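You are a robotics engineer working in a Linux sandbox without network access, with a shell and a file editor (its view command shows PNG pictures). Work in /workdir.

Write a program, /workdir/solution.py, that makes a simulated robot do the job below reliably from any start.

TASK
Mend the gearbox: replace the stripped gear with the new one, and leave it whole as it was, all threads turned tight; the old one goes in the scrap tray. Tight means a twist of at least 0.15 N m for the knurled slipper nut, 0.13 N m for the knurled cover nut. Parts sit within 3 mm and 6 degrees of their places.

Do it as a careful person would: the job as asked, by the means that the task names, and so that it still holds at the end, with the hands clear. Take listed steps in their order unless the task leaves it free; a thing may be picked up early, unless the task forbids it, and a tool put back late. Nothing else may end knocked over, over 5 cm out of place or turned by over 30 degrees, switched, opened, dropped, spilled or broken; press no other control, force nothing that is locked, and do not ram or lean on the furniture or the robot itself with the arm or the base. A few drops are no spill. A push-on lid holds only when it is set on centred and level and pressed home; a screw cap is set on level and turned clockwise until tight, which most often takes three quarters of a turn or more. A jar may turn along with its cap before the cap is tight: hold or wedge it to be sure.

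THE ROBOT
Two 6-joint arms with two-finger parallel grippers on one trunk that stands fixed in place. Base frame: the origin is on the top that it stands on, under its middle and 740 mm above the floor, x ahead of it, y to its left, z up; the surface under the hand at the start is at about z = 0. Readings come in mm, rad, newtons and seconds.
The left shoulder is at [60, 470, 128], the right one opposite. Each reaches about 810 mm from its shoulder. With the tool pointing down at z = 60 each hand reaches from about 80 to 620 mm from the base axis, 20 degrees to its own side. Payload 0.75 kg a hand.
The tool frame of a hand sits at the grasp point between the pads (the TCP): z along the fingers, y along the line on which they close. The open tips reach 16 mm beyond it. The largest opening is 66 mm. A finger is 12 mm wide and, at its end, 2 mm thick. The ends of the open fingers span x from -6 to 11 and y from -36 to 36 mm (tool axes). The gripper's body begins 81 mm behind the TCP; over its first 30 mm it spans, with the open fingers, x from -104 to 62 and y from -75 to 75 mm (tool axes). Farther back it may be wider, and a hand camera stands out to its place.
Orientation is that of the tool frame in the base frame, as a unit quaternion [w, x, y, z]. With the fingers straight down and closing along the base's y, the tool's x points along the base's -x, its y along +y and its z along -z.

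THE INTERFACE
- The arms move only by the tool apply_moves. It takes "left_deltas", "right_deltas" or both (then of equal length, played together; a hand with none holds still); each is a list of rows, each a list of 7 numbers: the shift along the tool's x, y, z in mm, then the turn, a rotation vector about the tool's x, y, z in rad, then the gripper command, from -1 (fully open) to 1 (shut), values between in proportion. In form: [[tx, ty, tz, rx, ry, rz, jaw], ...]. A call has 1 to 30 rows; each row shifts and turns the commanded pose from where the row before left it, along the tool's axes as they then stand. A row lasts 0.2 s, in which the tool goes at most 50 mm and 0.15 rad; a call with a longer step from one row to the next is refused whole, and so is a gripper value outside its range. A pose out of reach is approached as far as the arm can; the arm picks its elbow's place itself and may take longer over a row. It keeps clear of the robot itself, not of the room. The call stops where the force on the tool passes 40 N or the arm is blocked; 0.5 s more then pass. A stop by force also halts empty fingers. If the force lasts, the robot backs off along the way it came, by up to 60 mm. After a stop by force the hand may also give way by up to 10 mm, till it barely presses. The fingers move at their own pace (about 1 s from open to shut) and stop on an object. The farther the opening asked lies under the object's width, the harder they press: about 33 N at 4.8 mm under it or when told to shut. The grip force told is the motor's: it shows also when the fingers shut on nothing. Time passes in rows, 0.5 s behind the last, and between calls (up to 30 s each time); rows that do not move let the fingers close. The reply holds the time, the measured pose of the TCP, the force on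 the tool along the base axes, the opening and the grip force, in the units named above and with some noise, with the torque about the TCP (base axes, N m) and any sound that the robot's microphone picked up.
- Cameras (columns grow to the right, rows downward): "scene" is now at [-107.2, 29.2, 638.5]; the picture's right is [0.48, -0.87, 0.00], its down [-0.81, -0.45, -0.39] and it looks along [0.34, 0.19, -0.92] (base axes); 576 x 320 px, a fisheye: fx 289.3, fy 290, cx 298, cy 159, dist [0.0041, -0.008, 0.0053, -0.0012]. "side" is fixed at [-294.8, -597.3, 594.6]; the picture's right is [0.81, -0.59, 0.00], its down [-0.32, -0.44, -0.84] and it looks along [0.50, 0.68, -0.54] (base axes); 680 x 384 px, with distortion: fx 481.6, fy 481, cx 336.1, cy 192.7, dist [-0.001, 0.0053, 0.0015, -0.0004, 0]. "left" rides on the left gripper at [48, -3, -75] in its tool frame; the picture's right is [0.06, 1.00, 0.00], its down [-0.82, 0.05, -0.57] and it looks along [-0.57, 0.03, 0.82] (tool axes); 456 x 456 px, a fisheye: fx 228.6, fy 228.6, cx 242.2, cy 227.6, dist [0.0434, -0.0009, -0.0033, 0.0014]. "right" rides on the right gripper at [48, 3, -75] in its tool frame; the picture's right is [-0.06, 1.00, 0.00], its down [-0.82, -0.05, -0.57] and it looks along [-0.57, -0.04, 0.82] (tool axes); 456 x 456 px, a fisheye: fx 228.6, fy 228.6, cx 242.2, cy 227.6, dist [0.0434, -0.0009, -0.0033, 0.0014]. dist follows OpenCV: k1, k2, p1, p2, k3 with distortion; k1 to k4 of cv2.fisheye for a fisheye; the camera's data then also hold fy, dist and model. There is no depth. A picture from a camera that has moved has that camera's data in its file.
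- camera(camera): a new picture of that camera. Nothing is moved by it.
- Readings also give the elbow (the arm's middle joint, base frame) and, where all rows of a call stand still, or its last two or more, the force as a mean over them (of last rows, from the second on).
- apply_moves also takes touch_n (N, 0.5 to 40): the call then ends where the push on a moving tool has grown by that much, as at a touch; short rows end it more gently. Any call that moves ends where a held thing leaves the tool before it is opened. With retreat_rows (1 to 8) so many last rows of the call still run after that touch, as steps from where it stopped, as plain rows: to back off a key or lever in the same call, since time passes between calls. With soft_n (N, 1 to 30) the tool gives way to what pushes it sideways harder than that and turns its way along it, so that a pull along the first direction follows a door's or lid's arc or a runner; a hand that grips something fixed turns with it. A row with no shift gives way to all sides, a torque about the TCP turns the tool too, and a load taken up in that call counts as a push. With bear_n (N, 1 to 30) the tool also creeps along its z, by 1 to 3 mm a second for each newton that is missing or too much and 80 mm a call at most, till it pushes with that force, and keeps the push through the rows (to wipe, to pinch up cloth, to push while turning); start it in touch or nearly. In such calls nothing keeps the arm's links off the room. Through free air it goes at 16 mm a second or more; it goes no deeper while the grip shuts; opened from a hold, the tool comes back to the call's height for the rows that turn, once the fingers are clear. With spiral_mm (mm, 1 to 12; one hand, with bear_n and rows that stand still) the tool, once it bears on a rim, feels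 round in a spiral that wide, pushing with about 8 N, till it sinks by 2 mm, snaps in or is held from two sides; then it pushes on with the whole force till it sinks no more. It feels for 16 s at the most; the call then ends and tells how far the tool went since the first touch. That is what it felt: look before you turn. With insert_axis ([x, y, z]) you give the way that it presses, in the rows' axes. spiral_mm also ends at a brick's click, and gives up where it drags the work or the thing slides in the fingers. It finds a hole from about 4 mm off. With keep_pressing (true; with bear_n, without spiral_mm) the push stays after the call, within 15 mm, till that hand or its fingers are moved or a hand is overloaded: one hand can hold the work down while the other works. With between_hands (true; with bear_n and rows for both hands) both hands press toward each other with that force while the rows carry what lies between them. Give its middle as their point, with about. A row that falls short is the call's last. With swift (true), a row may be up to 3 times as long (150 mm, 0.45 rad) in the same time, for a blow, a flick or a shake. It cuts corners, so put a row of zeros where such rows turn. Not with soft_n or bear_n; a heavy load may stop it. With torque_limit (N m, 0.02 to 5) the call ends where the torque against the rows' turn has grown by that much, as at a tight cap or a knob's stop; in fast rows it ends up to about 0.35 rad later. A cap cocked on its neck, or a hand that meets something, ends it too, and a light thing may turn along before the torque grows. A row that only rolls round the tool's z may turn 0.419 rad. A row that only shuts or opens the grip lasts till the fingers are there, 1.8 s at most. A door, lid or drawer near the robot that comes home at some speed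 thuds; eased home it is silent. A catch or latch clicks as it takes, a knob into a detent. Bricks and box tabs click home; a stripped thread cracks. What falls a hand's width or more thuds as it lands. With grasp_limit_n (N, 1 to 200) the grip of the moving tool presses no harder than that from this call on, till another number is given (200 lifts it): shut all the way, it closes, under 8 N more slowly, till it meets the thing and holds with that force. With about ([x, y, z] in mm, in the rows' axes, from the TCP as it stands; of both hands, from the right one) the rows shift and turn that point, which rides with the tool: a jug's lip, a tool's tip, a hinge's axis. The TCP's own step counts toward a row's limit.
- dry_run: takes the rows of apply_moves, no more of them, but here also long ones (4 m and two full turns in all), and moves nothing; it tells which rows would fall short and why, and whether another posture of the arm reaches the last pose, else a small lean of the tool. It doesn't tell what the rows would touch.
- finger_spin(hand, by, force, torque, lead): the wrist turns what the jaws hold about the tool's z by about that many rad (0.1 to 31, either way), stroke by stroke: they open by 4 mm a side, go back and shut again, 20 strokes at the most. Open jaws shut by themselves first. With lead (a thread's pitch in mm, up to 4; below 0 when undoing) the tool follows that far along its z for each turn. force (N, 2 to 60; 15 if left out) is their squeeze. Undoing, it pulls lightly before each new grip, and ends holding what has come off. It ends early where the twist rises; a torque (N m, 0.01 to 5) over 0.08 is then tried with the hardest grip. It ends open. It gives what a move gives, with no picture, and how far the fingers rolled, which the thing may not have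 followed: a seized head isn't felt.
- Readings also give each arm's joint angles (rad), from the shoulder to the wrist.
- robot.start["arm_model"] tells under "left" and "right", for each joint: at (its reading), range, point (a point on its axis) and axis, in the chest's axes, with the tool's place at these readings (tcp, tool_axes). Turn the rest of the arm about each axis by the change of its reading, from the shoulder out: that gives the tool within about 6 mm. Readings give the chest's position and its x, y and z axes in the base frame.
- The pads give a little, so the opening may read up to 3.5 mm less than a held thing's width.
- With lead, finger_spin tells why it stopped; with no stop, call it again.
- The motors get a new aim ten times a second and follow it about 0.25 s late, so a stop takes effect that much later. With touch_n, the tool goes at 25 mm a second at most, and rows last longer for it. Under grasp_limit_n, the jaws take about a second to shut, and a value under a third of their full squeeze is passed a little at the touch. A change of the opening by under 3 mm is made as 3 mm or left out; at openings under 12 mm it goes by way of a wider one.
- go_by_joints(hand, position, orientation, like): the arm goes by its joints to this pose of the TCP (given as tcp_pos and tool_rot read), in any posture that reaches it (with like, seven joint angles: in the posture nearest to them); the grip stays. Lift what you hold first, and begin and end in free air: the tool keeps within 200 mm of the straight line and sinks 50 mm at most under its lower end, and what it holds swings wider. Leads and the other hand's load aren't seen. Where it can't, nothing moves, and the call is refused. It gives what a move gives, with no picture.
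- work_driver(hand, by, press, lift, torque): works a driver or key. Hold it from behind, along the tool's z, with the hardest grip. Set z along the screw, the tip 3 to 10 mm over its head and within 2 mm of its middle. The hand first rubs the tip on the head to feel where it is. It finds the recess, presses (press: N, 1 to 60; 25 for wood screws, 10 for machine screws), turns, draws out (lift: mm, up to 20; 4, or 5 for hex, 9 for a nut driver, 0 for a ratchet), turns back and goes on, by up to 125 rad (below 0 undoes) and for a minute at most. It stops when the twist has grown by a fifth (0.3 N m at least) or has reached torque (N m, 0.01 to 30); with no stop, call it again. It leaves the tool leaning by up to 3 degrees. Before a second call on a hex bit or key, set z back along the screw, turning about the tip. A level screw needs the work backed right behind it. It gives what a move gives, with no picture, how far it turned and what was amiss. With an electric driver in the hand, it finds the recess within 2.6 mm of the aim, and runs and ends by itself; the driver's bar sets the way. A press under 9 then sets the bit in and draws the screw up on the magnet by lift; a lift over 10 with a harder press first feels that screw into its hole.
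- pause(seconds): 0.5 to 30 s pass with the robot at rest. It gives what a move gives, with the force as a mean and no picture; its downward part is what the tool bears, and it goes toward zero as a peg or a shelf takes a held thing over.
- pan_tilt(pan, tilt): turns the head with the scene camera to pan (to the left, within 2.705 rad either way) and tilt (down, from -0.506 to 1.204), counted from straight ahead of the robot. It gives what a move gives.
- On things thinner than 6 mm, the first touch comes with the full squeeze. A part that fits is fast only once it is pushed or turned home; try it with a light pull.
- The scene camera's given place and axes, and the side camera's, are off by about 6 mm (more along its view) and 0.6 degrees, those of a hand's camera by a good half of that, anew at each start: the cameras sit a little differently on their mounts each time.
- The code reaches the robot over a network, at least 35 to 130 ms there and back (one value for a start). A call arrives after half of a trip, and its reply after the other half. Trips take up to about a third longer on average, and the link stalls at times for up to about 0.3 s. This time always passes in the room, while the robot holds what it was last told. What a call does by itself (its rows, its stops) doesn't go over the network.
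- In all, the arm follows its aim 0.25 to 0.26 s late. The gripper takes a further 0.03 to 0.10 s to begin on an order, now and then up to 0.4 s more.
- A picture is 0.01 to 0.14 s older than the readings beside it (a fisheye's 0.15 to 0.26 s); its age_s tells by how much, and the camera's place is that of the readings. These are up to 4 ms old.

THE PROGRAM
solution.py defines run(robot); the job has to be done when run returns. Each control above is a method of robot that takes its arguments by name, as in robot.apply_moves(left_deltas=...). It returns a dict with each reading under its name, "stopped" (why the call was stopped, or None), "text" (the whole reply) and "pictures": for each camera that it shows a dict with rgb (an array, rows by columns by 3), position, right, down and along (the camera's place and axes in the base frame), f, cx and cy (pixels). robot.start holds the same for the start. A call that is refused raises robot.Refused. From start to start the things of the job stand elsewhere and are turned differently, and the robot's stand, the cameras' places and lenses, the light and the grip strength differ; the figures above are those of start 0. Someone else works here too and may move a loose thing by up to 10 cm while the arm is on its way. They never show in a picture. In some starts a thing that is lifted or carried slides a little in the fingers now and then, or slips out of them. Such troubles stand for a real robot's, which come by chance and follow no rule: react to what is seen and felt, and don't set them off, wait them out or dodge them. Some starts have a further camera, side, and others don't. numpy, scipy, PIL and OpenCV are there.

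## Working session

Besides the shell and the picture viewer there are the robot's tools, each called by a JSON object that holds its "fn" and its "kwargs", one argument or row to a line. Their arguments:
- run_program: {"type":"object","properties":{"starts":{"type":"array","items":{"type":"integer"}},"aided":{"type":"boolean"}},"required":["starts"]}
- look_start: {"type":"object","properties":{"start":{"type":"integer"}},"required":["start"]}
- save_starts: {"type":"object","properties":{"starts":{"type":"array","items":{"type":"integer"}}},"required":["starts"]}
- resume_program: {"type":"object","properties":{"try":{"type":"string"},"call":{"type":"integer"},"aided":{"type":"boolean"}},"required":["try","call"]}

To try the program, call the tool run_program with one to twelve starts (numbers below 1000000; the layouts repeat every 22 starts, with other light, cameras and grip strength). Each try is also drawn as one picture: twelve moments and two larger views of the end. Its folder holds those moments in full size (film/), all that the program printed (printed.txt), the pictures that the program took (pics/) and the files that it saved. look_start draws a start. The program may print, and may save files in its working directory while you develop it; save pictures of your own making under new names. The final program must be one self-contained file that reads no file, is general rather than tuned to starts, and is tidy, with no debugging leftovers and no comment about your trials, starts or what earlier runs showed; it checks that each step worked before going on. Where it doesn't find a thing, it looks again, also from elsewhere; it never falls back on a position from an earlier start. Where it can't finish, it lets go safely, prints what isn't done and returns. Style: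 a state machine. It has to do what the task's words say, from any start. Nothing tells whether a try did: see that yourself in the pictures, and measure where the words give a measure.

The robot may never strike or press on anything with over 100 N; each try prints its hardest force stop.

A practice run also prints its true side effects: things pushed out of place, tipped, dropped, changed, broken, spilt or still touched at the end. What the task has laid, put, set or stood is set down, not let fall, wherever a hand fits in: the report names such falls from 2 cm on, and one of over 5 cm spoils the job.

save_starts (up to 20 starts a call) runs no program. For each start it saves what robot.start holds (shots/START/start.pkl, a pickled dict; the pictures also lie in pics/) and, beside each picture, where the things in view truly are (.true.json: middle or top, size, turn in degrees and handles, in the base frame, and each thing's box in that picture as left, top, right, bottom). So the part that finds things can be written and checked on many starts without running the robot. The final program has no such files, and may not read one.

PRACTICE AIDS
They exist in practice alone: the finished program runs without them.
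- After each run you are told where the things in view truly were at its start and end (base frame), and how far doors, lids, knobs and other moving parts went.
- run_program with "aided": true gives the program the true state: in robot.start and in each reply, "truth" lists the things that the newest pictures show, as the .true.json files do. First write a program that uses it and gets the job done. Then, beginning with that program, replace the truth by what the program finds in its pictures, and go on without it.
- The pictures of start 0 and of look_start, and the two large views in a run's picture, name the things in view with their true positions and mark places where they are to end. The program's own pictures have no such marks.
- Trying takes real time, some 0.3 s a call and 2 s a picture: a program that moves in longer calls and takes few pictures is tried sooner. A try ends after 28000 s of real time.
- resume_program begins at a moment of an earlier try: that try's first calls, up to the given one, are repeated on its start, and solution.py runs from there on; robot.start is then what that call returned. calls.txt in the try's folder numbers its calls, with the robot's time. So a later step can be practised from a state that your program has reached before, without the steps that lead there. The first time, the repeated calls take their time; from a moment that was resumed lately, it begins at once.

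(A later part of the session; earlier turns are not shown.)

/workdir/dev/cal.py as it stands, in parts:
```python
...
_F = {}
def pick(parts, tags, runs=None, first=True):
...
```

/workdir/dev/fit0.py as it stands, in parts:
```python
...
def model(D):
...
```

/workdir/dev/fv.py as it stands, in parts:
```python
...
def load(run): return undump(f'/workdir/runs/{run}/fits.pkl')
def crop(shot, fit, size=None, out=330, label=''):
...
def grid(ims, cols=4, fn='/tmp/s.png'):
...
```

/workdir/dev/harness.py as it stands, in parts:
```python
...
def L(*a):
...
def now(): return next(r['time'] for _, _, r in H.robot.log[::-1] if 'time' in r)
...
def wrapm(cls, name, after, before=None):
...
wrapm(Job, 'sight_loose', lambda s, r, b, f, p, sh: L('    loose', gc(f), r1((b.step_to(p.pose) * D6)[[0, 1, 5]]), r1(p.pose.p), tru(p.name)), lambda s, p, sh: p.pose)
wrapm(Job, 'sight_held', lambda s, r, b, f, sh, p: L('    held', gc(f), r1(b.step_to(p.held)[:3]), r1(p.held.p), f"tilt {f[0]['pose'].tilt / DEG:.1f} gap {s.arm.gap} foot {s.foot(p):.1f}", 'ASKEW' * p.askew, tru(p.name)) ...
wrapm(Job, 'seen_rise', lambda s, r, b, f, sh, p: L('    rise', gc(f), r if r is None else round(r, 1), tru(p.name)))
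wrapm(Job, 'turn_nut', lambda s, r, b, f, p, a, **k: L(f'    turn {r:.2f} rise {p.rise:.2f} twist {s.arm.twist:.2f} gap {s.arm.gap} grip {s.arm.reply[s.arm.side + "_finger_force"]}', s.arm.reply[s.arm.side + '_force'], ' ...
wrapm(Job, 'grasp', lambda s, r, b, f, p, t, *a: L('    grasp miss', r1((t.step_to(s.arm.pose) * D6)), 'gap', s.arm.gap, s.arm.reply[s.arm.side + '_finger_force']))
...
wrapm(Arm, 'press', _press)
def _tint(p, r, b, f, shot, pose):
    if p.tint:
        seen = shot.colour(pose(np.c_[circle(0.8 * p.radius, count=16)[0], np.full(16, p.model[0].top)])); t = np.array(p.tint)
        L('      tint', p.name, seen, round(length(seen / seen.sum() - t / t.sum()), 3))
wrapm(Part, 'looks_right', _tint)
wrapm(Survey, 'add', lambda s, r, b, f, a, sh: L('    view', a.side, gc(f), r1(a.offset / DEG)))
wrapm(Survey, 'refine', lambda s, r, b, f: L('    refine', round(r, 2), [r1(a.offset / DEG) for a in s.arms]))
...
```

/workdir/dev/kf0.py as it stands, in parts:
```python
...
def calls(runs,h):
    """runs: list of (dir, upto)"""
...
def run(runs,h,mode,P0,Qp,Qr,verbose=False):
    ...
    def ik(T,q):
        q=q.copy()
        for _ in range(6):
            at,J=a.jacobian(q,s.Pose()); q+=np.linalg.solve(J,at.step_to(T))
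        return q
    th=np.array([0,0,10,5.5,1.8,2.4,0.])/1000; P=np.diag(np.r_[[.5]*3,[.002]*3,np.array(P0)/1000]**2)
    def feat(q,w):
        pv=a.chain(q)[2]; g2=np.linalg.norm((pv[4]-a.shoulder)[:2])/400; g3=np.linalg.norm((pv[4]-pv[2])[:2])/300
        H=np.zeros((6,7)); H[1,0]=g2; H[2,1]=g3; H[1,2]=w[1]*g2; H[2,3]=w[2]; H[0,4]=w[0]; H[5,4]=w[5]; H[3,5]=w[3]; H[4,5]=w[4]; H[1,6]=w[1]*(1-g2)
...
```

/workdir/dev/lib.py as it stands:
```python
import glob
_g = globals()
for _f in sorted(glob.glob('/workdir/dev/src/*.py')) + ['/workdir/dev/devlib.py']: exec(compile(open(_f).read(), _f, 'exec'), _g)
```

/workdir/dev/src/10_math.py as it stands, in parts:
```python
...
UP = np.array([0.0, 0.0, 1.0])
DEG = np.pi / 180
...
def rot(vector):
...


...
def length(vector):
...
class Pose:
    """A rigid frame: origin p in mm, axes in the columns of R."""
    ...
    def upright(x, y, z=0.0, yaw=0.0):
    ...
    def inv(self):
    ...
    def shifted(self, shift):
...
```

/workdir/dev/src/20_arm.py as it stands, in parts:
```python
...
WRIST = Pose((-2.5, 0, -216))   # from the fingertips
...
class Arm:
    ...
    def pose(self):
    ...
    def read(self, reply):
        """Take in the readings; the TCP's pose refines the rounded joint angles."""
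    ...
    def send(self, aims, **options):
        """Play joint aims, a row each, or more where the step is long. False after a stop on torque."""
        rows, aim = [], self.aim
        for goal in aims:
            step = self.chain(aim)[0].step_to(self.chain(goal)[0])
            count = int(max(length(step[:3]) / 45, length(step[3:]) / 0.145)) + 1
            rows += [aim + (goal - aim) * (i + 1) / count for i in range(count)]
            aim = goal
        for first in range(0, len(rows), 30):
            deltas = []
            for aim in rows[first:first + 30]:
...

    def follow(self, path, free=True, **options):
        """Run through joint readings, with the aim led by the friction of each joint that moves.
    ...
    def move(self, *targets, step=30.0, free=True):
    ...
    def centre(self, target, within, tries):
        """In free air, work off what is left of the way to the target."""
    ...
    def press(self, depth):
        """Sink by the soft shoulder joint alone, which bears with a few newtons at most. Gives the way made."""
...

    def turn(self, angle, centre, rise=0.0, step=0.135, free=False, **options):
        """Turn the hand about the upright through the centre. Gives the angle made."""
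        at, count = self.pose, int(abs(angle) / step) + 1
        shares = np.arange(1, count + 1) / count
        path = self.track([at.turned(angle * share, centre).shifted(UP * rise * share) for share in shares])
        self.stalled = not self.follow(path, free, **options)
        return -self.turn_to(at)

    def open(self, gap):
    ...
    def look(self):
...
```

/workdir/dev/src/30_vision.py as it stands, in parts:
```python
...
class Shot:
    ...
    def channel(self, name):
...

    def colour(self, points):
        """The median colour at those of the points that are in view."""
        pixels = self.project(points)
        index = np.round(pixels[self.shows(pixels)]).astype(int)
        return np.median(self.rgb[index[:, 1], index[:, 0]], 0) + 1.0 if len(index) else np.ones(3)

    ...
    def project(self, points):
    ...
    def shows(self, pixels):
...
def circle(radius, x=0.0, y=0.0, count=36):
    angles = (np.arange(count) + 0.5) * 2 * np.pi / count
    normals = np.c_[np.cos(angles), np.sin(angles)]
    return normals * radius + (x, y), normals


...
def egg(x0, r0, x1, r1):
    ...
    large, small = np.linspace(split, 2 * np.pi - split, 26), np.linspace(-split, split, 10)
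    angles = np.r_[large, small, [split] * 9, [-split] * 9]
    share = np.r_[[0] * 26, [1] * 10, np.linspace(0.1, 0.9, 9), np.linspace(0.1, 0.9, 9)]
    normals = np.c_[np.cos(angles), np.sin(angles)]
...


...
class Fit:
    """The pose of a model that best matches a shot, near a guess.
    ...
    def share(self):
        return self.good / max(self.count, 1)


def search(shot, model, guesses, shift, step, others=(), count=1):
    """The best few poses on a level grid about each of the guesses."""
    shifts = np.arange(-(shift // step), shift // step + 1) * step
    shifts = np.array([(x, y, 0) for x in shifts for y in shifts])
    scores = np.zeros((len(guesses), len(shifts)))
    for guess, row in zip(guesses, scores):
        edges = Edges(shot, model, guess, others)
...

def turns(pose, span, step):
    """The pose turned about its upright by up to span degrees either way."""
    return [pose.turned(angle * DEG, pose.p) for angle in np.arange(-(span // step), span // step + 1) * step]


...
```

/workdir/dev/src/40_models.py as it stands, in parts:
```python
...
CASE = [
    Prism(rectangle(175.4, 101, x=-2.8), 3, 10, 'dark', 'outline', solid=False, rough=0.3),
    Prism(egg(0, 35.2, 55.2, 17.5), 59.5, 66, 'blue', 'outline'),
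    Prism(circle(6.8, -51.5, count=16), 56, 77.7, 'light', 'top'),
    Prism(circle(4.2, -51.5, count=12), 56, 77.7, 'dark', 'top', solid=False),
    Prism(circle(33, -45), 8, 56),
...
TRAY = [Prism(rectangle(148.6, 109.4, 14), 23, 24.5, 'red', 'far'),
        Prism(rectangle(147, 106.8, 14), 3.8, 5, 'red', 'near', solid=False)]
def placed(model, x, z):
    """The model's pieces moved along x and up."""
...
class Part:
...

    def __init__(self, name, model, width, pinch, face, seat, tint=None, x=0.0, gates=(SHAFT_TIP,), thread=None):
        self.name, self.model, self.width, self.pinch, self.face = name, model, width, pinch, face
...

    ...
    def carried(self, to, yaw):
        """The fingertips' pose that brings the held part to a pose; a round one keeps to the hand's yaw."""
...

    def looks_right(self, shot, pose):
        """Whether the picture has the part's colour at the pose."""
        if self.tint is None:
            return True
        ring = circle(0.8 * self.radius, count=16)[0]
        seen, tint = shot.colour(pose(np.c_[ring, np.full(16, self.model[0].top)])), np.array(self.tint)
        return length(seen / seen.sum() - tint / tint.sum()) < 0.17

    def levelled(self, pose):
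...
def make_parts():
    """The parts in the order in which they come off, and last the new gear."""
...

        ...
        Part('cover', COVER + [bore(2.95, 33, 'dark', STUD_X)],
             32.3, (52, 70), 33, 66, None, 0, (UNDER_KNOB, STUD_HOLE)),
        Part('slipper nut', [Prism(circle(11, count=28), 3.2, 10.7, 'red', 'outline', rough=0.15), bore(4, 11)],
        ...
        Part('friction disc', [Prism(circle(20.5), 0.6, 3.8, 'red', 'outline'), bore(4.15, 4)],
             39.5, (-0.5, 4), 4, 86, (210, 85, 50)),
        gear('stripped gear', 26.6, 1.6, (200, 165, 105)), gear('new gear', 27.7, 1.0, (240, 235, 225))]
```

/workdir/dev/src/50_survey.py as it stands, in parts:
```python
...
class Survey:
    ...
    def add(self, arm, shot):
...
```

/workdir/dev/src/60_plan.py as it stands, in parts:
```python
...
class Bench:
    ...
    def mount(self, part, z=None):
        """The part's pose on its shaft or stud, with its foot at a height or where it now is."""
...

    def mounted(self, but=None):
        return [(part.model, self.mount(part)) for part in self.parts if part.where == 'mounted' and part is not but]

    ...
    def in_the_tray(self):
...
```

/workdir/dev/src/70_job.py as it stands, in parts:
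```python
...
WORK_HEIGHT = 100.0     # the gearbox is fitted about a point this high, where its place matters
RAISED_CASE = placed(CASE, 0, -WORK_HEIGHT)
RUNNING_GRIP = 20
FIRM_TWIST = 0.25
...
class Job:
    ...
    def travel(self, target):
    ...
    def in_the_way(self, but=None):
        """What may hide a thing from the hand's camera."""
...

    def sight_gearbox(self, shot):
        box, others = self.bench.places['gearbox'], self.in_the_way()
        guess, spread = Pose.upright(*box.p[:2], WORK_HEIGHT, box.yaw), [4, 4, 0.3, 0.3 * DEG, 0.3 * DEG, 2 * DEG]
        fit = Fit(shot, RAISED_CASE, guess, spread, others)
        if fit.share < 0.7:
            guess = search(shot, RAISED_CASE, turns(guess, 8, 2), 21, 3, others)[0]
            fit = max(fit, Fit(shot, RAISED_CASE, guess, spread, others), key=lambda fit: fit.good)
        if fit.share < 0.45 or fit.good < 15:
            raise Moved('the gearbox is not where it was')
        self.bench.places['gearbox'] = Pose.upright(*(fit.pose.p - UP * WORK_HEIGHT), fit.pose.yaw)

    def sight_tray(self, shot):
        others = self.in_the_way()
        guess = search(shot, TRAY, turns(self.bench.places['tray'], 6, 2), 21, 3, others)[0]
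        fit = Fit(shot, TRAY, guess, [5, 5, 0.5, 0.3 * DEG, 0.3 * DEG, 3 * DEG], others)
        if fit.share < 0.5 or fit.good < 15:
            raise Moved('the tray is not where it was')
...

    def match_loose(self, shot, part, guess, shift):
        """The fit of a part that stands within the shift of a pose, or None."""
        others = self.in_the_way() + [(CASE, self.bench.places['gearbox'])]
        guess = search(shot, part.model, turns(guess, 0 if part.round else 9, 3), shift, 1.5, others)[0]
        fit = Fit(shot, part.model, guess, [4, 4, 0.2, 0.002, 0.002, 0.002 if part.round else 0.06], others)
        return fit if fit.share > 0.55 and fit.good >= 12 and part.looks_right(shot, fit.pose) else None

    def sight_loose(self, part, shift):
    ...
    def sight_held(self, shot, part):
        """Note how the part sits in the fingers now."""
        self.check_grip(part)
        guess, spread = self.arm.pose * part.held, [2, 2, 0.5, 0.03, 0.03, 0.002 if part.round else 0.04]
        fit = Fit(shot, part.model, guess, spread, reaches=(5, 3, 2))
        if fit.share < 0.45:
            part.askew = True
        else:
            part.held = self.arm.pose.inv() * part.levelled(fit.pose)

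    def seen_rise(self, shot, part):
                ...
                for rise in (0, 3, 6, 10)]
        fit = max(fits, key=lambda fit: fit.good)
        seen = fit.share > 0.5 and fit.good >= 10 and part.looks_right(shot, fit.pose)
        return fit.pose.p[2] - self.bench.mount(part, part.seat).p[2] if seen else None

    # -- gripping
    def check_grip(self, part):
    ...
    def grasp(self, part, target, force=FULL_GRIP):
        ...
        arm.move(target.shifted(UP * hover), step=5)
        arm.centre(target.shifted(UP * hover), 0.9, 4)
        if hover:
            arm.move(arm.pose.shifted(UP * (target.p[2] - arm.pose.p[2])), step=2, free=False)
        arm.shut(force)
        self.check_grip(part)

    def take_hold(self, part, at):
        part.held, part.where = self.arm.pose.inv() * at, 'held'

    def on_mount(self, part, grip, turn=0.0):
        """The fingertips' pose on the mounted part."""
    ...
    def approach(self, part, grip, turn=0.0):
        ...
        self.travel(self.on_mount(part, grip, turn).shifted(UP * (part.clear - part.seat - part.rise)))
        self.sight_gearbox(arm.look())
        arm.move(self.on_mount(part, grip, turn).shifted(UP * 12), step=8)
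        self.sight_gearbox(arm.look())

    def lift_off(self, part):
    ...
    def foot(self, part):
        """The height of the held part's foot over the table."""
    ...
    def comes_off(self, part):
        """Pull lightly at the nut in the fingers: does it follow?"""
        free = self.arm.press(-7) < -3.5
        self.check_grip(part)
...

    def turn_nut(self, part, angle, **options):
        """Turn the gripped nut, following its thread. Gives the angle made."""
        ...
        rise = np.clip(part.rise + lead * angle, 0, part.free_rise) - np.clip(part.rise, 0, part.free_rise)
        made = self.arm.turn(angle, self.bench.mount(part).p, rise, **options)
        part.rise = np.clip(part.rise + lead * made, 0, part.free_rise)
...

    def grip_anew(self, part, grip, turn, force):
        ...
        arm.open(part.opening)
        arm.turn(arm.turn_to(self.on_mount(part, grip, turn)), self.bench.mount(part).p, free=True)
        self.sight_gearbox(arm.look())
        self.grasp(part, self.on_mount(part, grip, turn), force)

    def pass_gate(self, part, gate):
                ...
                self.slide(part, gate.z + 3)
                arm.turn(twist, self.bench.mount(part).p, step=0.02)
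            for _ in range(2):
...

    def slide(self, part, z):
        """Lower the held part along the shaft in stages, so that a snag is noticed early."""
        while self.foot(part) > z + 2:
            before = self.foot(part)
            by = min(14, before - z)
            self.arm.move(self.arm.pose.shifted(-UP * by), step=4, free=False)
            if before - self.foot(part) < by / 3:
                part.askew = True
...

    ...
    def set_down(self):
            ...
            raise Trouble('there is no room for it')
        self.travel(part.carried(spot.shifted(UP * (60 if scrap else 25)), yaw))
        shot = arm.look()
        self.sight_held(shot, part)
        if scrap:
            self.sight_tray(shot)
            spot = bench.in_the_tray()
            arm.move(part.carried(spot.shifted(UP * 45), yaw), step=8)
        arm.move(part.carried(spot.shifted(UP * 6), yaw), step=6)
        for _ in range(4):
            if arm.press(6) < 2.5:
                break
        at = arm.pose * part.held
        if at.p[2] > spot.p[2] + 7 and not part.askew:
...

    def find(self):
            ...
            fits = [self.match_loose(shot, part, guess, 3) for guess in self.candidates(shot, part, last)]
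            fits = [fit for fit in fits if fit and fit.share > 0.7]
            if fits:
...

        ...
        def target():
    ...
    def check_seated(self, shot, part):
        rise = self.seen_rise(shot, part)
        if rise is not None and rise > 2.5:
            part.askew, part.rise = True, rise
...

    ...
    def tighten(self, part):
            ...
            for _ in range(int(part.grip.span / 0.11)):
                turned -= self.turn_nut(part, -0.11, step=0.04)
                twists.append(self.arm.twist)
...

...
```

```bash
cd /workdir/runs; sed -n '/== screw_on/,/== pick_up cover/p' 032_start21/log.txt | cut -c1-130; cat 032_start21/printed.txt | tail -5
```

```text
 565 == screw_on slipper nut t=1167
 569     box 56/71 [0.2 0.3 -0.0] z-0.1 T[208, 11] y-49 t0
 574     grasp miss [0.3 0.5 -0.2 0.1 0.0 0.1] gap 22.0 17.1
 576     turn -5.40 rise 5.73 twist 0.05 gap 21.6 grip 16.4 [0.2, 0.9, -1.6] 
 580     box 57/71 [-0.0 0.2 0.0] z-0.1 T[208, 11] y-49 t0
 582     grasp miss [0.2 -0.6 0.3 -0.2 0.0 -0.2] gap 22.0 17.4
 584     turn -5.40 rise 4.65 twist 0.07 gap 21.6 grip 18.8 [0.0, 2.0, -9.5] 
 588     box 55/71 [0.0 0.1 0.1] z-0.1 T[208, 12] y-49 t0
 592     grasp miss [0.4 -0.3 0.6 -0.0 -0.1 -0.2] gap 22.0 17.5
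 594     turn -5.40 rise 3.58 twist 0.02 gap 21.6 grip 18.6 [1.2, -4.9, 0.5] 
 598     box 55/69 [0.1 -0.2 0.0] z-0.1 T[208, 12] y-49 t0
 602     grasp miss [0.2 -0.1 0.9 0.2 0.0 0.2] gap 22.0 17.5
 604     turn -5.40 rise 2.50 twist -0.03 gap 21.6 grip 19.1 [1.1, -5.8, 0.7] 
 608     box 57/68 [0.0 -0.2 0.0] z-0.1 T[208, 12] y-49 t0
 610     grasp miss [0.0 0.6 -1.1 0.2 0.0 -0.1] gap 22.0 17.8
 612     turn -5.40 rise 1.43 twist 0.00 gap 22.0 grip 16.7 [1.7, -4.0, -0.1] 
 616     box 53/69 [0.0 0.3 -0.0] z-0.1 T[208, 12] y-49 t0
 619     grasp miss [0.2 -0.5 0.4 -0.0 -0.0 -0.2] gap 22.0 18.7
 621     turn -5.41 rise 0.35 twist 0.02 gap 22.0 grip 19.1 [0.6, -3.1, 0.0] 
 625     box 53/68 [-0.2 0.3 -0.0] z-0.1 T[208, 12] y-49 t0
 627     grasp miss [0.4 -0.8 1.1 -0.2 0.1 0.1] gap 21.6 17.0
 629     turn -5.40 rise 0.00 twist 0.02 gap 21.6 grip 18.5 [2.2, -10.6, 1.9] 
 633     box 54/67 [0.1 0.2 0.1] z-0.1 T[208, 12] y-49 t0
 637     grasp miss [0.7 0.5 -0.6 0.0 -0.2 0.0] gap 21.6 18.2
 638   !! 638 apply_moves stopped in row 19 (left hand): the torque grew by the amount asked; the commanded pose is now the measur
 638     turn -2.31 rise 0.00 twist -0.11 gap 21.6 grip 18.4 [0.3, -3.8, 2.8] stall
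 641     box 52/69 [0.0 -0.1 -0.1] z-0.1 T[208, 12] y-49 t0
 644     grasp miss [0.3 -0.3 0.0 -0.2 -0.1 0.1] gap 21.6 31.9
 645     turn -0.10 rise 0.00 twist 0.10 gap 21.6 grip 31.7 [-0.6, 2.8, 0.4] 
 646     turn -0.10 rise 0.00 twist 0.12 gap 21.6 grip 32.0 [-1.5, 3.0, 0.3] 
 647     turn -0.10 rise 0.00 twist 0.08 gap 21.6 grip 32.0 [-0.1, -2.2, 0.4] 
 648     turn -0.10 rise 0.00 twist 0.06 gap 21.2 grip 32.6 [0.5, -1.4, 1.2] 
 649     turn -0.09 rise 0.00 twist 0.15 gap 21.2 grip 31.9 [0.8, -4.8, 1.9] 
 650     turn -0.09 rise 0.00 twist 0.20 gap 21.2 grip 32.5 [-1.2, 1.3, -0.9] 
 651     turn -0.08 rise 0.00 twist 0.22 gap 21.2 grip 32.1 [1.0, -8.2, 6.0] 
 652     turn -0.08 rise 0.00 twist 0.23 gap 21.6 grip 31.5 [-1.1, 3.4, 0.1] 
 653     turn -0.08 rise 0.00 twist 0.26 gap 21.6 grip 31.9 [-0.2, -1.4, 0.6] 
 654     turn -0.08 rise 0.00 twist 0.23 gap 21.6 grip 32.0 [-0.2, -0.6, 0.3] 
 655     turn -0.09 rise 0.00 twist 0.18 gap 21.6 grip 32.2 [-2.8, 6.3, 0.5] 
 656     turn -0.09 rise 0.00 twist 0.19 gap 21.6 grip 31.9 [-1.2, 2.3, 0.6] 
 657     turn -0.10 rise 0.00 twist 0.06 gap 21.2 grip 32.2 [1.0, -4.5, 2.0] 
 658     turn -0.09 rise 0.00 twist 0.22 gap 21.2 grip 32.1 [-2.7, 0.9, 0.0] 
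 658     tighten 0.243
 661     box 86/98 [1.0 -0.7 0.3] z-0.2 T[208, 12] y-49 t0
 661       tint slipper nut [187.  21.  12.] 0.079
 661     rise 39/46 36/46 13/46 11/46 -0.4 T[210, 10] y176 t0 z[121.0, 132.0]
 661 == pick_up cover t=1429
put on (cover): it sits askew in the fingers
put on (cover): it sits askew in the fingers
Not done: the cover nut is not tight.
Not done: the cover is not in place.
END 771 calls 1629 s, cpu 26 ['slipper nut twist 0.24']
```

```bash
cd /workdir/dev; cat > /tmp/q.py <<'E'
exec(open('fv.py').read().split("if __name__")[0])
for run, name, lo, hi in (('032_start21', 'knurled slipper nut', 555, 665), ('032_start21', 'knurled slipper nut', 170, 225), ('032_start13', 'knurled slipper nut', 395, 440), ('032_start13', 'knurled cover nut', 50, 100)):
    seen = set(); print(run, name)
    for f in load(run):
        if lo < f['n'] < hi and f['n'] not in seen:
            seen.add(f['n']); t = f['truth'][name]; print('  ', f['n'], {k: t[k] for k in t if k not in ('name', 'box', 'size', 'centre')})
E
python /tmp/q.py | cut -c1-200; grep -n "turn" ../runs/032_start13/log.txt | sed -n '1,4p;42,46p'; ls ../runs/*/ -d | wc -l; grep -l -i "twist\|torq" ../runs/0[0-2]*/printed.txt
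```

```text
032_start21 knurled slipper nut
   558 {'yaw': -114.0, 'tilt': 0, 'foot_top_z': [142.0, 153.0]}
   560 {'yaw': -114.0, 'tilt': 0, 'foot_top_z': [137.0, 148.0]}
   569 {'yaw': -59.0, 'tilt': 0, 'foot_top_z': [128.0, 139.0]}
   580 {'yaw': -4.0, 'tilt': 0, 'foot_top_z': [128.0, 139.0]}
   588 {'yaw': 56.0, 'tilt': 0, 'foot_top_z': [127.0, 138.0]}
   598 {'yaw': 117.0, 'tilt': 0, 'foot_top_z': [126.0, 137.0]}
   608 {'yaw': 175.0, 'tilt': 0, 'foot_top_z': [124.0, 135.0]}
   616 {'yaw': -129.0, 'tilt': 0, 'foot_top_z': [123.0, 134.0]}
   625 {'yaw': -78.0, 'tilt': 0, 'foot_top_z': [122.0, 133.0]}
   633 {'yaw': -31.0, 'tilt': 0, 'foot_top_z': [121.0, 132.0]}
   641 {'yaw': -156.0, 'tilt': 0, 'foot_top_z': [121.0, 132.0]}
   661 {'yaw': 176.0, 'tilt': 0, 'foot_top_z': [121.0, 132.0]}
   664 {'yaw': 176.0, 'tilt': 0, 'foot_top_z': [121.0, 132.0]}
032_start21 knurled slipper nut
31:  58     turn 1.00 rise 0.16 twist 0.02 gap 19.1 grip 22.0 [8.4, 10.7, 7.2] 
34:  65     turn 1.00 rise 0.32 twist -0.01 gap 19.1 grip 22.1 [8.2, 11.2, 6.2] 
37:  73     turn 1.00 rise 0.48 twist -0.02 gap 19.1 grip 22.1 [1.1, 1.9, 0.2] 
40:  81     turn 1.00 rise 0.64 twist 0.02 gap 18.8 grip 21.9 [-2.5, -4.1, -0.2] 
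193: 439     turn 5.40 rise 4.30 twist -0.01 gap 21.5 grip 21.8 [7.3, 8.6, 6.9] 
197: 448     turn 5.40 rise 5.37 twist 0.00 gap 21.5 grip 22.0 [10.1, 11.6, 7.9] 
201: 457     turn 5.40 rise 6.45 twist 0.01 gap 21.5 grip 22.1 [9.4, 11.8, 5.0] 
205: 466     turn 5.40 rise 7.52 twist 0.01 gap 21.5 grip 22.1 [-8.2, -9.4, -0.7] 
209: 479     turn 5.40 rise 7.88 twist -0.00 gap 21.5 grip 21.9 [0.8, 0.7, 1.1] 
49
../runs/003_start0/printed.txt
../runs/005_start9/printed.txt
../runs/006_start3/printed.txt
../runs/006_start37/printed.txt
../runs/013_start21/printed.txt
../runs/026_start21/printed.txtTraceback (most recent call last):
  File "/tmp/q.py", line 6, in <module>
    seen.add(f['n']); t = f['truth'][name]; print('  ', f['n'], {k: t[k] for k in t if k not in ('name', 'box', 'size', 'centre')})
                          ~~~~~~~~~~^^^^^^
KeyError: 'knurled slipper nut'
```

```bash
cd /workdir/runs; for r in 003_start0 005_start9 006_start3 006_start37 013_start21 026_start21; do echo "== $r"; grep -i "twist\|torq\|tight" $r/printed.txt | cut -c1-220 | tail -8; done; cd ../dev;  sed -i "s/t = f\['truth'\]\[name\];/t = f['truth'].get(name, {});/" /tmp/q.py; python /tmp/q.py | tail -32 | cut -c1-100
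```

```text
== 003_start0
left_torque: [-0.08, -0.14, 0.0]
right_torque: [-0.17, 0.12, 0.0]
dict_keys(['stopped', 'text', 'time', 'left_tcp_pos', 'left_tool_rot', 'left_force', 'left_torque', 'left_finger_gap', 'left_finger_force', 'left_joint angles', 'left_elbow', 'right_tcp_pos', 'right_tool_rot', 'right_for
== 005_start9
left_torque: [0.13, 0.12, -0.02]
right_torque: [-0.11, -0.01, -0.01]
== 006_start3
left_torque: [0.19, 0.14, -0.02]
right_torque: [-0.07, 0.13, 0.01]
== 006_start37
left_torque: [-0.04, -0.04, -0.02]
right_torque: [-0.04, 0.09, -0.05]
== 013_start21
    turn(a, c, 2.9, .45); p1 = a.pose((-2, 0, 0)); T = a.reply['right_torque'][2]
== 026_start21
  !! 951 apply_moves stopped in row 12 (left hand): the torque grew by the amount asked; the commanded pose is now the measured one ['stops so far: 1, the hardest at 40 N', 'stopped in row 12 (left hand): the torque grew
left_torque: [-0.26, -0.03, 0.12]
right_torque: [0.0, 0.04, 0.0]
   588 {'yaw': 56.0, 'tilt': 0, 'foot_top_z': [127.0, 138.0]}
   598 {'yaw': 117.0, 'tilt': 0, 'foot_top_z': [126.0, 137.0]}
   608 {'yaw': 175.0, 'tilt': 0, 'foot_top_z': [124.0, 135.0]}
   616 {'yaw': -129.0, 'tilt': 0, 'foot_top_z': [123.0, 134.0]}
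   625 {'yaw': -78.0, 'tilt': 0, 'foot_top_z': [122.0, 133.0]}
   633 {'yaw': -31.0, 'tilt': 0, 'foot_top_z': [121.0, 132.0]}
   641 {'yaw': -156.0, 'tilt': 0, 'foot_top_z': [121.0, 132.0]}
   661 {'yaw': 176.0, 'tilt': 0, 'foot_top_z': [121.0, 132.0]}
   664 {'yaw': 176.0, 'tilt': 0, 'foot_top_z': [121.0, 132.0]}
032_start21 knurled slipper nut
   173 {}
   177 {'yaw': -50.0, 'tilt': 0, 'foot_top_z': [121.0, 132.0]}
   179 {'yaw': -50.0, 'tilt': 0, 'foot_top_z': [121.0, 132.0]}
   188 {'yaw': -101.0, 'tilt': 0, 'foot_top_z': [122.0, 133.0]}
   199 {'yaw': -151.0, 'tilt': 0, 'foot_top_z': [123.0, 134.0]}
   211 {'yaw': 157.0, 'tilt': 0, 'foot_top_z': [124.0, 135.0]}
   221 {'yaw': 98.0, 'tilt': 0, 'foot_top_z': [125.0, 136.0]}
032_start13 knurled slipper nut
   396 {}
   399 {'yaw': 123.0, 'tilt': 0, 'foot_top_z': [121.0, 132.0]}
   401 {'yaw': 123.0, 'tilt': 0, 'foot_top_z': [121.0, 132.0]}
   411 {'yaw': 69.0, 'tilt': 0, 'foot_top_z': [122.0, 133.0]}
   420 {'yaw': 11.0, 'tilt': 0, 'foot_top_z': [123.0, 134.0]}
   431 {'yaw': -49.0, 'tilt': 0, 'foot_top_z': [124.0, 135.0]}
032_start13 knurled cover nut
   51 {'yaw': 117.0, 'tilt': 0, 'foot_top_z': [99.0, 112.0]}
   53 {'yaw': 117.0, 'tilt': 0, 'foot_top_z': [99.0, 112.0]}
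   61 {'yaw': 174.0, 'tilt': 0, 'foot_top_z': [99.0, 112.0]}
   68 {'yaw': -128.0, 'tilt': 0, 'foot_top_z': [99.0, 112.0]}
   76 {'yaw': -70.0, 'tilt': 0, 'foot_top_z': [99.0, 112.0]}
   84 {'yaw': -12.0, 'tilt': 0, 'foot_top_z': [100.0, 113.0]}
   91 {'yaw': 45.0, 'tilt': 0, 'foot_top_z': [100.0, 113.0]}
```

```bash
cd /workdir/dev; cat > /tmp/q.py <<'E'
import pickle, numpy as np, glob
for i in range(22):
    s = pickle.load(open(f'/workdir/shots/{i}/start.pkl','rb'))
    if i == 0: print([k for k in s]); print(s['text'][:1500])
for run in sorted(glob.glob('/workdir/runs/*/calls.pkl')):
    try: c = pickle.load(open(run,'rb'))
    except Exception as e: continue
    print(run[14:-10], max([r.get('left_finger_force',0) for _,_,r in c]+[0]), max([r.get('right_finger_force',0) for _,_,r in c]+[0]), end=' | ')
E
python /tmp/q.py
```

```text
['stopped', 'text', 'time', 'left_tcp_pos', 'left_tool_rot', 'left_force', 'left_torque', 'left_finger_gap', 'left_finger_force', 'left_joint angles', 'left_elbow', 'right_tcp_pos', 'right_tool_rot', 'right_force', 'right_torque', 'right_finger_gap', 'right_finger_force', 'right_joint angles', 'right_elbow', 'chest position', 'chest axes', 'head pan, tilt', 'pictures', 'arm_model']
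time: 0.0
left_tcp_pos: [323.6, 140.3, 242.0]
left_tool_rot: [-0.005, 0.002, 1.0, 0.007]
left_force: [-1.2, 1.1, -1.0]
left_torque: [-0.03, -0.04, -0.01]
left_finger_gap: 66.0
left_finger_force: 0.1
left_joint angles: [0.897, 0.236, 0.0, 1.215, 0.0, 1.709, 0.892]
left_elbow: [139.8, 370.0, 406.1]
right_tcp_pos: [326.2, -134.5, 242.7]
right_tool_rot: [-0.004, -0.003, 1.0, -0.006]
right_force: [0.9, -0.6, -0.1]
right_torque: [0.01, -0.02, 0.0]
right_finger_gap: 66.0
right_finger_force: 0.0
right_joint angles: [0.901, 0.258, 0.0, 1.182, 0.0, 1.717, 0.895]
right_elbow: [143.1, -364.7, 403.1]
chest position: [0.0, 0.0, 127.9]
chest axes: [[1.0, 0.0004, 0.0], [-0.0004, 1.0, 0.0], [0.0, 0.0, 1.0]]
head pan, tilt: [0.506, 1.171]
031_start0 0.2 0.1 | 031_start13 0.1 0.1 | 031_start21 0.1 0.1 | 031_start9 0.1 0.1 | 032_start0 33.8 33.4 | 032_start13 22.5 22.9 | 032_start21 32.8 32.4 | 
```

```bash
cd /workdir/dev; python - <<'E'
def sub(p, pairs):
    s = open(p).read()
    for a, b in pairs:
        assert s.count(a) == 1, (p, a, s.count(a))
        s = s.replace(a, b)
    open(p, 'w').write(s)

sub('src/20_arm.py', [
('''        rows, aim = [], self.aim
''', '''        rows, aim, longest = [], self.aim, 0.43 if options.get('swift') else 0.145
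'''),
("length(step[3:]) / 0.145)) + 1", "length(step[3:]) / longest)) + 1"),
('''    def turn(self, angle, centre, rise=0.0, step=0.135, free=False, **options):
        """Turn the hand about the upright through the centre. Gives the angle made."""
        at, count = self.pose, int(abs(angle) / step) + 1
''', '''    def turn(self, angle, centre, step, rise=0.0, free=False, **options):
        """Turn the hand about the upright through the centre. Gives the angle made."""
        at = self.pose
        step = min(step, max(0.135, 7 / length((at(WRIST.p) - centre)[:2])))
        count = int(abs(angle) / step) + 1
'''),
("self.stalled = not self.follow(path, free, **options)", "self.stalled = not self.follow(path, free, swift=step > 0.135, **options)"),
])

sub('src/30_vision.py', [
('''    def colour(self, points):
        """The median colour at those of the points that are in view."""
        pixels = self.project(points)
        index = np.round(pixels[self.shows(pixels)]).astype(int)
''', '''    def colour(self, pixels):
        """The median colour at those of the pixels that are in view."""
        index = np.round(pixels[self.shows(pixels)]).astype(int)
'''),
('''        return self.good / max(self.count, 1)
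''', '''        return self.good / max(self.count, 1)

    def has_tint(self, channel, tint):
        """Whether the picture has that colour just inside the rims that were found in the channel."""
        edges, tint = self.edges, np.array(tint)
        inside = edges.found - edges.normals * (3 + edges.slack[:, None])
        seen = edges.shot.colour(inside[self.backed & (edges.channels == channel)])
        return length(seen / seen.sum() - tint / tint.sum()) < 0.17
'''),
('''def turns(pose, span, step):
    """The pose turned about its upright by up to span degrees either way."""
    return [pose.turned(angle * DEG, pose.p) for angle in np.arange(-(span // step), span // step + 1) * step]
''', '''def locate(shot, model, guesses, shift, spread, others=()):
    """The fit from the first of the guesses, unless a search within the shift of them all finds a better one."""
    fit = Fit(shot, model, guesses[0], spread, others)
    if fit.share > 0.8:
        return fit
    found = Fit(shot, model, search(shot, model, guesses, shift, max(1, shift / 8), others)[0], spread, others)
    return found if found.good > fit.good + 2 else fit


def angles(span, step):
    """Angles of up to span degrees either way, the smallest first."""
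    return np.array(sorted(np.arange(-(span // step), span // step + 1) * step * DEG, key=abs))


def turns(pose, span, step):
    return [pose.turned(angle, pose.p) for angle in angles(span, step)]
'''),
('''    angles = (np.arange(count) + 0.5) * 2 * np.pi / count
    normals = np.c_[np.cos(angles), np.sin(angles)]
''', '''    around = (np.arange(count) + 0.5) * 2 * np.pi / count
    normals = np.c_[np.cos(around), np.sin(around)]
'''),
('''    angles = np.r_[large, small, [split] * 9, [-split] * 9]
''', '''    around = np.r_[large, small, [split] * 9, [-split] * 9]
'''),
('''    normals = np.c_[np.cos(angles), np.sin(angles)]
    return normals * (r0''', '''    normals = np.c_[np.cos(around), np.sin(around)]
    return normals * (r0'''),
])

sub('src/40_models.py', [
('''    def looks_right(self, shot, pose):
        """Whether the picture has the part's colour at the pose."""
        if self.tint is None:
            return True
        ring = circle(0.8 * self.radius, count=16)[0]
        seen, tint = shot.colour(pose(np.c_[ring, np.full(16, self.model[0].top)])), np.array(self.tint)
        return length(seen / seen.sum() - tint / tint.sum()) < 0.17
''', '''    def shows_in(self, fit, share):
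        """Whether the fit has found enough of the part's rims, and its colour inside them."""
        return fit.share > share and fit.good >= 10 and fit.has_tint(self.model[0].channel, self.tint)
'''),
("32.3, (52, 70), 33, 66, None, 0,", "32.3, (52, 70), 33, 66, (160, 155, 152), 0,"),
("face, seat, tint=None, x=0.0", "face, seat, tint, x=0.0"),
])

sub('src/70_job.py', [
('''RAISED_CASE = placed(CASE, 0, -WORK_HEIGHT)
''', ''),
('''    def sight_gearbox(self, shot):
        box, others = self.bench.places['gearbox'], self.in_the_way()
        guess, spread = Pose.upright(*box.p[:2], WORK_HEIGHT, box.yaw), [4, 4, 0.3, 0.3 * DEG, 0.3 * DEG, 2 * DEG]
        fit = Fit(shot, RAISED_CASE, guess, spread, others)
        if fit.share < 0.7:
            guess = search(shot, RAISED_CASE, turns(guess, 8, 2), 21, 3, others)[0]
            fit = max(fit, Fit(shot, RAISED_CASE, guess, spread, others), key=lambda fit: fit.good)
        if fit.share < 0.45 or fit.good < 15:
''', '''    def sight_gearbox(self, shot, part=None):
        """Note where the gearbox stands, by its case and by the part on it that is to be gripped."""
        box = self.bench.places['gearbox']
        on_it = placed(part.model, part.x, part.seat + part.rise) if part and not part.askew else []
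        guesses = turns(Pose.upright(*box.p[:2], WORK_HEIGHT, box.yaw), 8, 2)
        fit = locate(shot, placed(CASE + on_it, 0, -WORK_HEIGHT), guesses, 20,
                     [4, 4, 0.3, 0.3 * DEG, 0.3 * DEG, 2 * DEG], self.in_the_way(on_it and part))
        if fit.share < 0.4 or fit.good < 15:
'''),
('''        others = self.in_the_way()
        guess = search(shot, TRAY, turns(self.bench.places['tray'], 6, 2), 21, 3, others)[0]
        fit = Fit(shot, TRAY, guess, [5, 5, 0.5, 0.3 * DEG, 0.3 * DEG, 3 * DEG], others)
''', '''        fit = locate(shot, TRAY, turns(self.bench.places['tray'], 6, 2), 20,
                     [5, 5, 1, 0.3 * DEG, 0.3 * DEG, 3 * DEG], self.in_the_way())
'''),
('''        others = self.in_the_way() + [(CASE, self.bench.places['gearbox'])]
        guess = search(shot, part.model, turns(guess, 0 if part.round else 9, 3), shift, 1.5, others)[0]
        fit = Fit(shot, part.model, guess, [4, 4, 0.2, 0.002, 0.002, 0.002 if part.round else 0.06], others)
        return fit if fit.share > 0.55 and fit.good >= 12 and part.looks_right(shot, fit.pose) else None
''', '''        others = self.in_the_way() + [(CASE, self.bench.places['gearbox'])]
        spread = [4, 4, part.radius ** 2 / 1000, 0.002, 0.002, 0.002 if part.round else 0.06]
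        fit = locate(shot, part.model, turns(guess, 0 if part.round else 9, 3), shift, spread, others)
        return fit if part.shows_in(fit, 0.55) else None
'''),
('''        """Note how the part sits in the fingers now."""
        self.check_grip(part)
        guess, spread = self.arm.pose * part.held, [2, 2, 0.5, 0.03, 0.03, 0.002 if part.round else 0.04]
        fit = Fit(shot, part.model, guess, spread, reaches=(5, 3, 2))
        if fit.share < 0.45:
            part.askew = True
        else:
            part.held = self.arm.pose.inv() * part.levelled(fit.pose)
''', '''        """Note how the part sits in the fingers now. One that has tipped or slid down is askew."""
        self.check_grip(part)
        hand = self.arm.pose
        guesses, spread = [hand * part.held], [2, 2, 0.1, 0.02, 0.02, 0.002]
        if not part.round:
            guesses = [turned for swing in angles(15, 2.5)
                       for turned in turns(hand * Pose(R=rot((0, swing, 0))) * part.held, 6, 2)]
            spread = [2, 2, 1, 0.04, 0.04, 0.04]
        fit = locate(shot, part.model, guesses, 4, spread)
        if fit.share < 0.45:
            part.askew = True
            return
        seen = hand.inv() * part.levelled(fit.pose)
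        if part.round and self.goal == 'gearbox' and (seen.p - part.held.p)[0] > 0.8:
            self.failures['slide', part.name] += 1
            part.askew |= self.failures['slide', part.name] < 3
        part.held, part.askew = seen, part.askew or fit.pose.tilt > 5 * DEG
'''),
('''        fit = max(fits, key=lambda fit: fit.good)
        seen = fit.share > 0.5 and fit.good >= 10 and part.looks_right(shot, fit.pose)
        return fit.pose.p[2] - self.bench.mount(part, part.seat).p[2] if seen else None
''', '''        fit = max(fits, key=lambda fit: fit.good - fit.count / 2)
        return fit.pose.p[2] - self.bench.mount(part, part.seat).p[2] if part.shows_in(fit, 0.55) else None
'''),
('''        arm.centre(target.shifted(UP * hover), 0.9, 4)
        if hover:
            arm.move(arm.pose.shifted(UP * (target.p[2] - arm.pose.p[2])), step=2, free=False)
''', '''        arm.centre(target.shifted(UP * hover), 0.9, 6)
        if part.pinch[0] <= 0 and part.where == 'loose':
            self.feel_down()
            part.pose.p[2] += arm.pose.p[2] - target.p[2]
        elif hover:
            arm.move(arm.pose.shifted(UP * (target.p[2] - arm.pose.p[2])), step=2, free=False)
'''),
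('''    def take_hold(self, part, at):
''', '''    def feel_down(self):
        """Lower the hand until it, or what it holds, rests on something."""
        for _ in range(4):
            if self.arm.press(5) < 1.2:
                return

    def take_hold(self, part, at):
'''),
('''        self.sight_gearbox(arm.look())
        arm.move(self.on_mount(part, grip, turn).shifted(UP * 12), step=8)
        self.sight_gearbox(arm.look())
''', '''        self.sight_gearbox(arm.look(), part)
        arm.move(self.on_mount(part, grip, turn).shifted(UP * 12), step=8)
        self.sight_gearbox(arm.look(), part)
'''),
("self.arm.press(-7) < -3.5", "self.arm.press(-7) < -2.3"),
("def turn_nut(self, part, angle, **options):", "def turn_nut(self, part, angle, step=0.27, **options):"),
("self.arm.turn(angle, self.bench.mount(part).p, rise, **options)", "self.arm.turn(angle, self.bench.mount(part).p, step, rise, **options)"),
('''self.bench.mount(part).p, free=True)
        self.sight_gearbox(arm.look())
''', '''self.bench.mount(part).p, 0.38, free=True)
        self.sight_gearbox(arm.look(), part)
'''),
("arm.turn(twist, self.bench.mount(part).p, step=0.02)", "arm.turn(twist, self.bench.mount(part).p, 0.02)"),
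("            if before - self.foot(part) < by / 3:", "            if by > 6 and before - self.foot(part) < by / 3:"),
('''        while self.foot(part) > z + 2:
            before = self.foot(part)
            by = min(14, before - z)
''', '''        for _ in range(6):
            before = self.foot(part)
            by = min(14, before - z)
            if by < 2:
                return
'''),
('''        self.travel(part.carried(spot.shifted(UP * (60 if scrap else 25)), yaw))
        shot = arm.look()
        self.sight_held(shot, part)
        if scrap:
            self.sight_tray(shot)
            spot = bench.in_the_tray()
            arm.move(part.carried(spot.shifted(UP * 45), yaw), step=8)
        arm.move(part.carried(spot.shifted(UP * 6), yaw), step=6)
        for _ in range(4):
            if arm.press(6) < 2.5:
                break
''', '''        self.travel(part.carried(spot.shifted(UP * (130 if scrap else 25)), yaw))
        shot = arm.look()
        self.sight_held(shot, part)
        if scrap:
            self.sight_tray(shot)
            spot = bench.in_the_tray()
            arm.move(part.carried(spot.shifted(UP * 45), yaw))
        arm.move(part.carried(spot.shifted(UP * (11 if part.askew else 6)), yaw), step=6)
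        self.feel_down()
'''),
("if fit and fit.share > 0.7]", "if fit and fit.share > 0.62 and not bench.taken(fit.pose.p)]"),
("if rise is not None and rise > 2.5:", "if rise is not None and rise > 3.5:"),
("self.turn_nut(part, -0.11, step=0.04)", "self.turn_nut(part, -0.11, 0.04)"),
])
sub('src/40_models.py', [("39.5, (-0.5, 4), 4, 86", "39.5, (0, 4), 4, 86")])
sub('src/60_plan.py', [
('''    def mounted(self, but=None):
''', '''    def taken(self, point):
        """Whether one of the loose parts lies at the point."""
        return any(part.where == 'loose' and length(part.pose.p - point) < 12 for part in self.parts)

    def mounted(self, but=None):
'''),
])
sub('harness.py', [
('''def _tint(p, r, b, f, shot, pose):
    if p.tint:
        seen = shot.colour(pose(np.c_[circle(0.8 * p.radius, count=16)[0], np.full(16, p.model[0].top)])); t = np.array(p.tint)
        L('      tint', p.name, seen, round(length(seen / seen.sum() - t / t.sum()), 3))
wrapm(Part, 'looks_right', _tint)
''', '''def _tint(s, r, b, f, ch, t):
    e = s.edges; seen = e.shot.colour((e.found - e.normals * (3 + e.slack[:, None]))[s.backed & (e.channels == ch)]); t = np.array(t)
    L('      tint', seen, round(length(seen / seen.sum() - t / t.sum()), 3))
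wrapm(Fit, 'has_tint', _tint)
'''),
("lambda s, r, b, f, p, a, **k: L(f'    turn", "lambda s, r, b, f, p, a, *x, **k: L(f'    turn"),
("f\"tilt {f[0]['pose'].tilt / DEG:.1f}", "f\"tilt {f[-1]['pose'].tilt / DEG:.1f}"),
])
E
cat > /tmp/q.py <<'E'
exec(open('cal.py').read())
P = {p.name: p for p in make_parts()}
for name, p in P.items():
    out = []
    for it in pick([name], ['sight_loose', 'seen_rise']):
        _, f, shot = it
        if f['tag'] == 'seen_rise':
            g = [h for h in _F[it[0]] if h['n'] == f['n'] and h['tag'] == 'seen_rise'][0]['guess']
            fits = [Fit(shot, p.model, g.shifted(UP * r), f['spread'], f['others'], (3, 2, 2)) for r in (0, 3, 6, 10)]
            fit = max(fits, key=lambda fit: fit.good - fit.count / 2); tag = f'R{fit.pose.p[2] - g.p[2]:.1f}:'
        else: fit = locate(shot, p.model, [f['guess']], 3, [4, 4, p.radius ** 2 / 1000, .002, .002, .002 if p.round else .06], f['others']); tag = ''
        e = fit.edges; seen = shot.colour((e.found - e.normals * (3 + e.slack[:, None]))[fit.backed & (e.channels == p.model[0].channel)]); t = np.array(p.tint)
        out.append((f'{tag}{fit.share:.2f}/{length(seen / seen.sum() - t / t.sum()):.2f}', seen / seen.sum()))
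    print(name, np.mean([o[1] for o in out], 0) * 400, ' '.join(o[0] for o in out))
p = P['cover']; ims = []
for it in pick(['cover'], ['sight_held']):
    _, f, shot = it
    if f['n'] in (165, 167, 290, 292, 388, 390, 737, 672):
        hand = f['camera'] * f['mount'].inv(); held = hand.inv() * f['guess']
        gs = [t for sw in angles(15, 2.5) for t in turns(hand * Pose(R=rot((0, sw, 0))) * held, 6, 2)]
        fit = locate(shot, p.model, gs, 4, [2, 2, 1, .04, .04, .04]); t = f['truth']['clutch cover']
        print(f['n'], fit.good, fit.count, round(fit.pose.tilt / DEG, 1), round(fit.pose.yaw / DEG, 1), t['tilt'], t['yaw']); ims.append(crop(shot, fit, label=str(f['n'])))
grid(ims)
E
OMP_NUM_THREADS=1 python /tmp/q.py
```

```text
cover nut [ 39.42 110.66 249.92] 0.98/0.01 1.00/0.01 1.00/0.06
cover [141.71 133.04 125.25] 0.81/0.02 0.84/0.02 0.90/0.02 0.90/0.02 0.88/0.02 0.94/0.02 0.83/0.02 0.85/0.02 0.90/0.02 0.89/0.02 0.83/0.02 0.95/0.02 0.88/0.02 0.82/0.02 0.95/0.02 0.88/0.02 0.93/0.01 0.81/0.01
slipper nut [330.44  41.13  28.43] 1.00/0.07 1.00/0.05 1.00/0.10 R-0.3:0.89/0.08 1.00/0.11 0.98/0.12
collar [212.   148.35  39.65] 0.93/0.08 1.00/0.05 0.96/0.07 R-0.3:0.57/0.04 0.87/0.04 0.83/0.03
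spring [ 83.05 232.14  84.81] 1.00/0.06 1.00/0.07 0.94/0.04 R0.9:1.00/0.07 0.94/0.08 1.00/0.06 1.00/0.03
pressure plate [139.37 132.68 127.95] 1.00/0.03 0.90/0.02 0.97/0.03 R0.4:0.81/0.02 0.99/0.01 0.99/0.01 0.98/0.01 0.98/0.01 0.99/0.01 0.98/0.02 0.99/0.01 0.98/0.01 R-0.3:0.86/0.01 0.86/0.00
friction disc [235.36 100.89  63.76] 1.00/0.01 1.00/0.03 1.00/0.01 R-1.6:0.97/0.03 1.00/0.02 1.00/0.04 1.00/0.01 R-1.7:0.97/0.03 1.00/0.09
stripped gear [169.54 140.69  89.77] 0.89/0.03 0.94/0.01 0.88/0.03
new gear [139.79 134.73 125.49] 0.93/0.02 0.89/0.03 0.94/0.01 0.96/0.02 0.93/0.02 0.95/0.02 R0.9:0.88/0.00 0.93/0.00 0.86/0.01 R0.1:0.96/0.01 0.82/0.00 0.75/0.01 0.85/0.00 0.81/0.01 0.82/0.00 0.79/0.00 0.78/0.01 0.84/0.00 0.75/0.01
165 61 68 0.8 -52.4 0 -53.0
167 62 66 1.0 79.3 1 79.0
672 58 68 1.0 -48.3 1 -49.0
737 58 67 0.7 86.9 0 87.0
290 59 66 9.0 -104.7 10 -105.0
292 61 66 9.5 -104.8 11 -105.0
388 59 69 0.3 121.7 1 122.0
390 60 69 0.1 122.3 0 122.0
```

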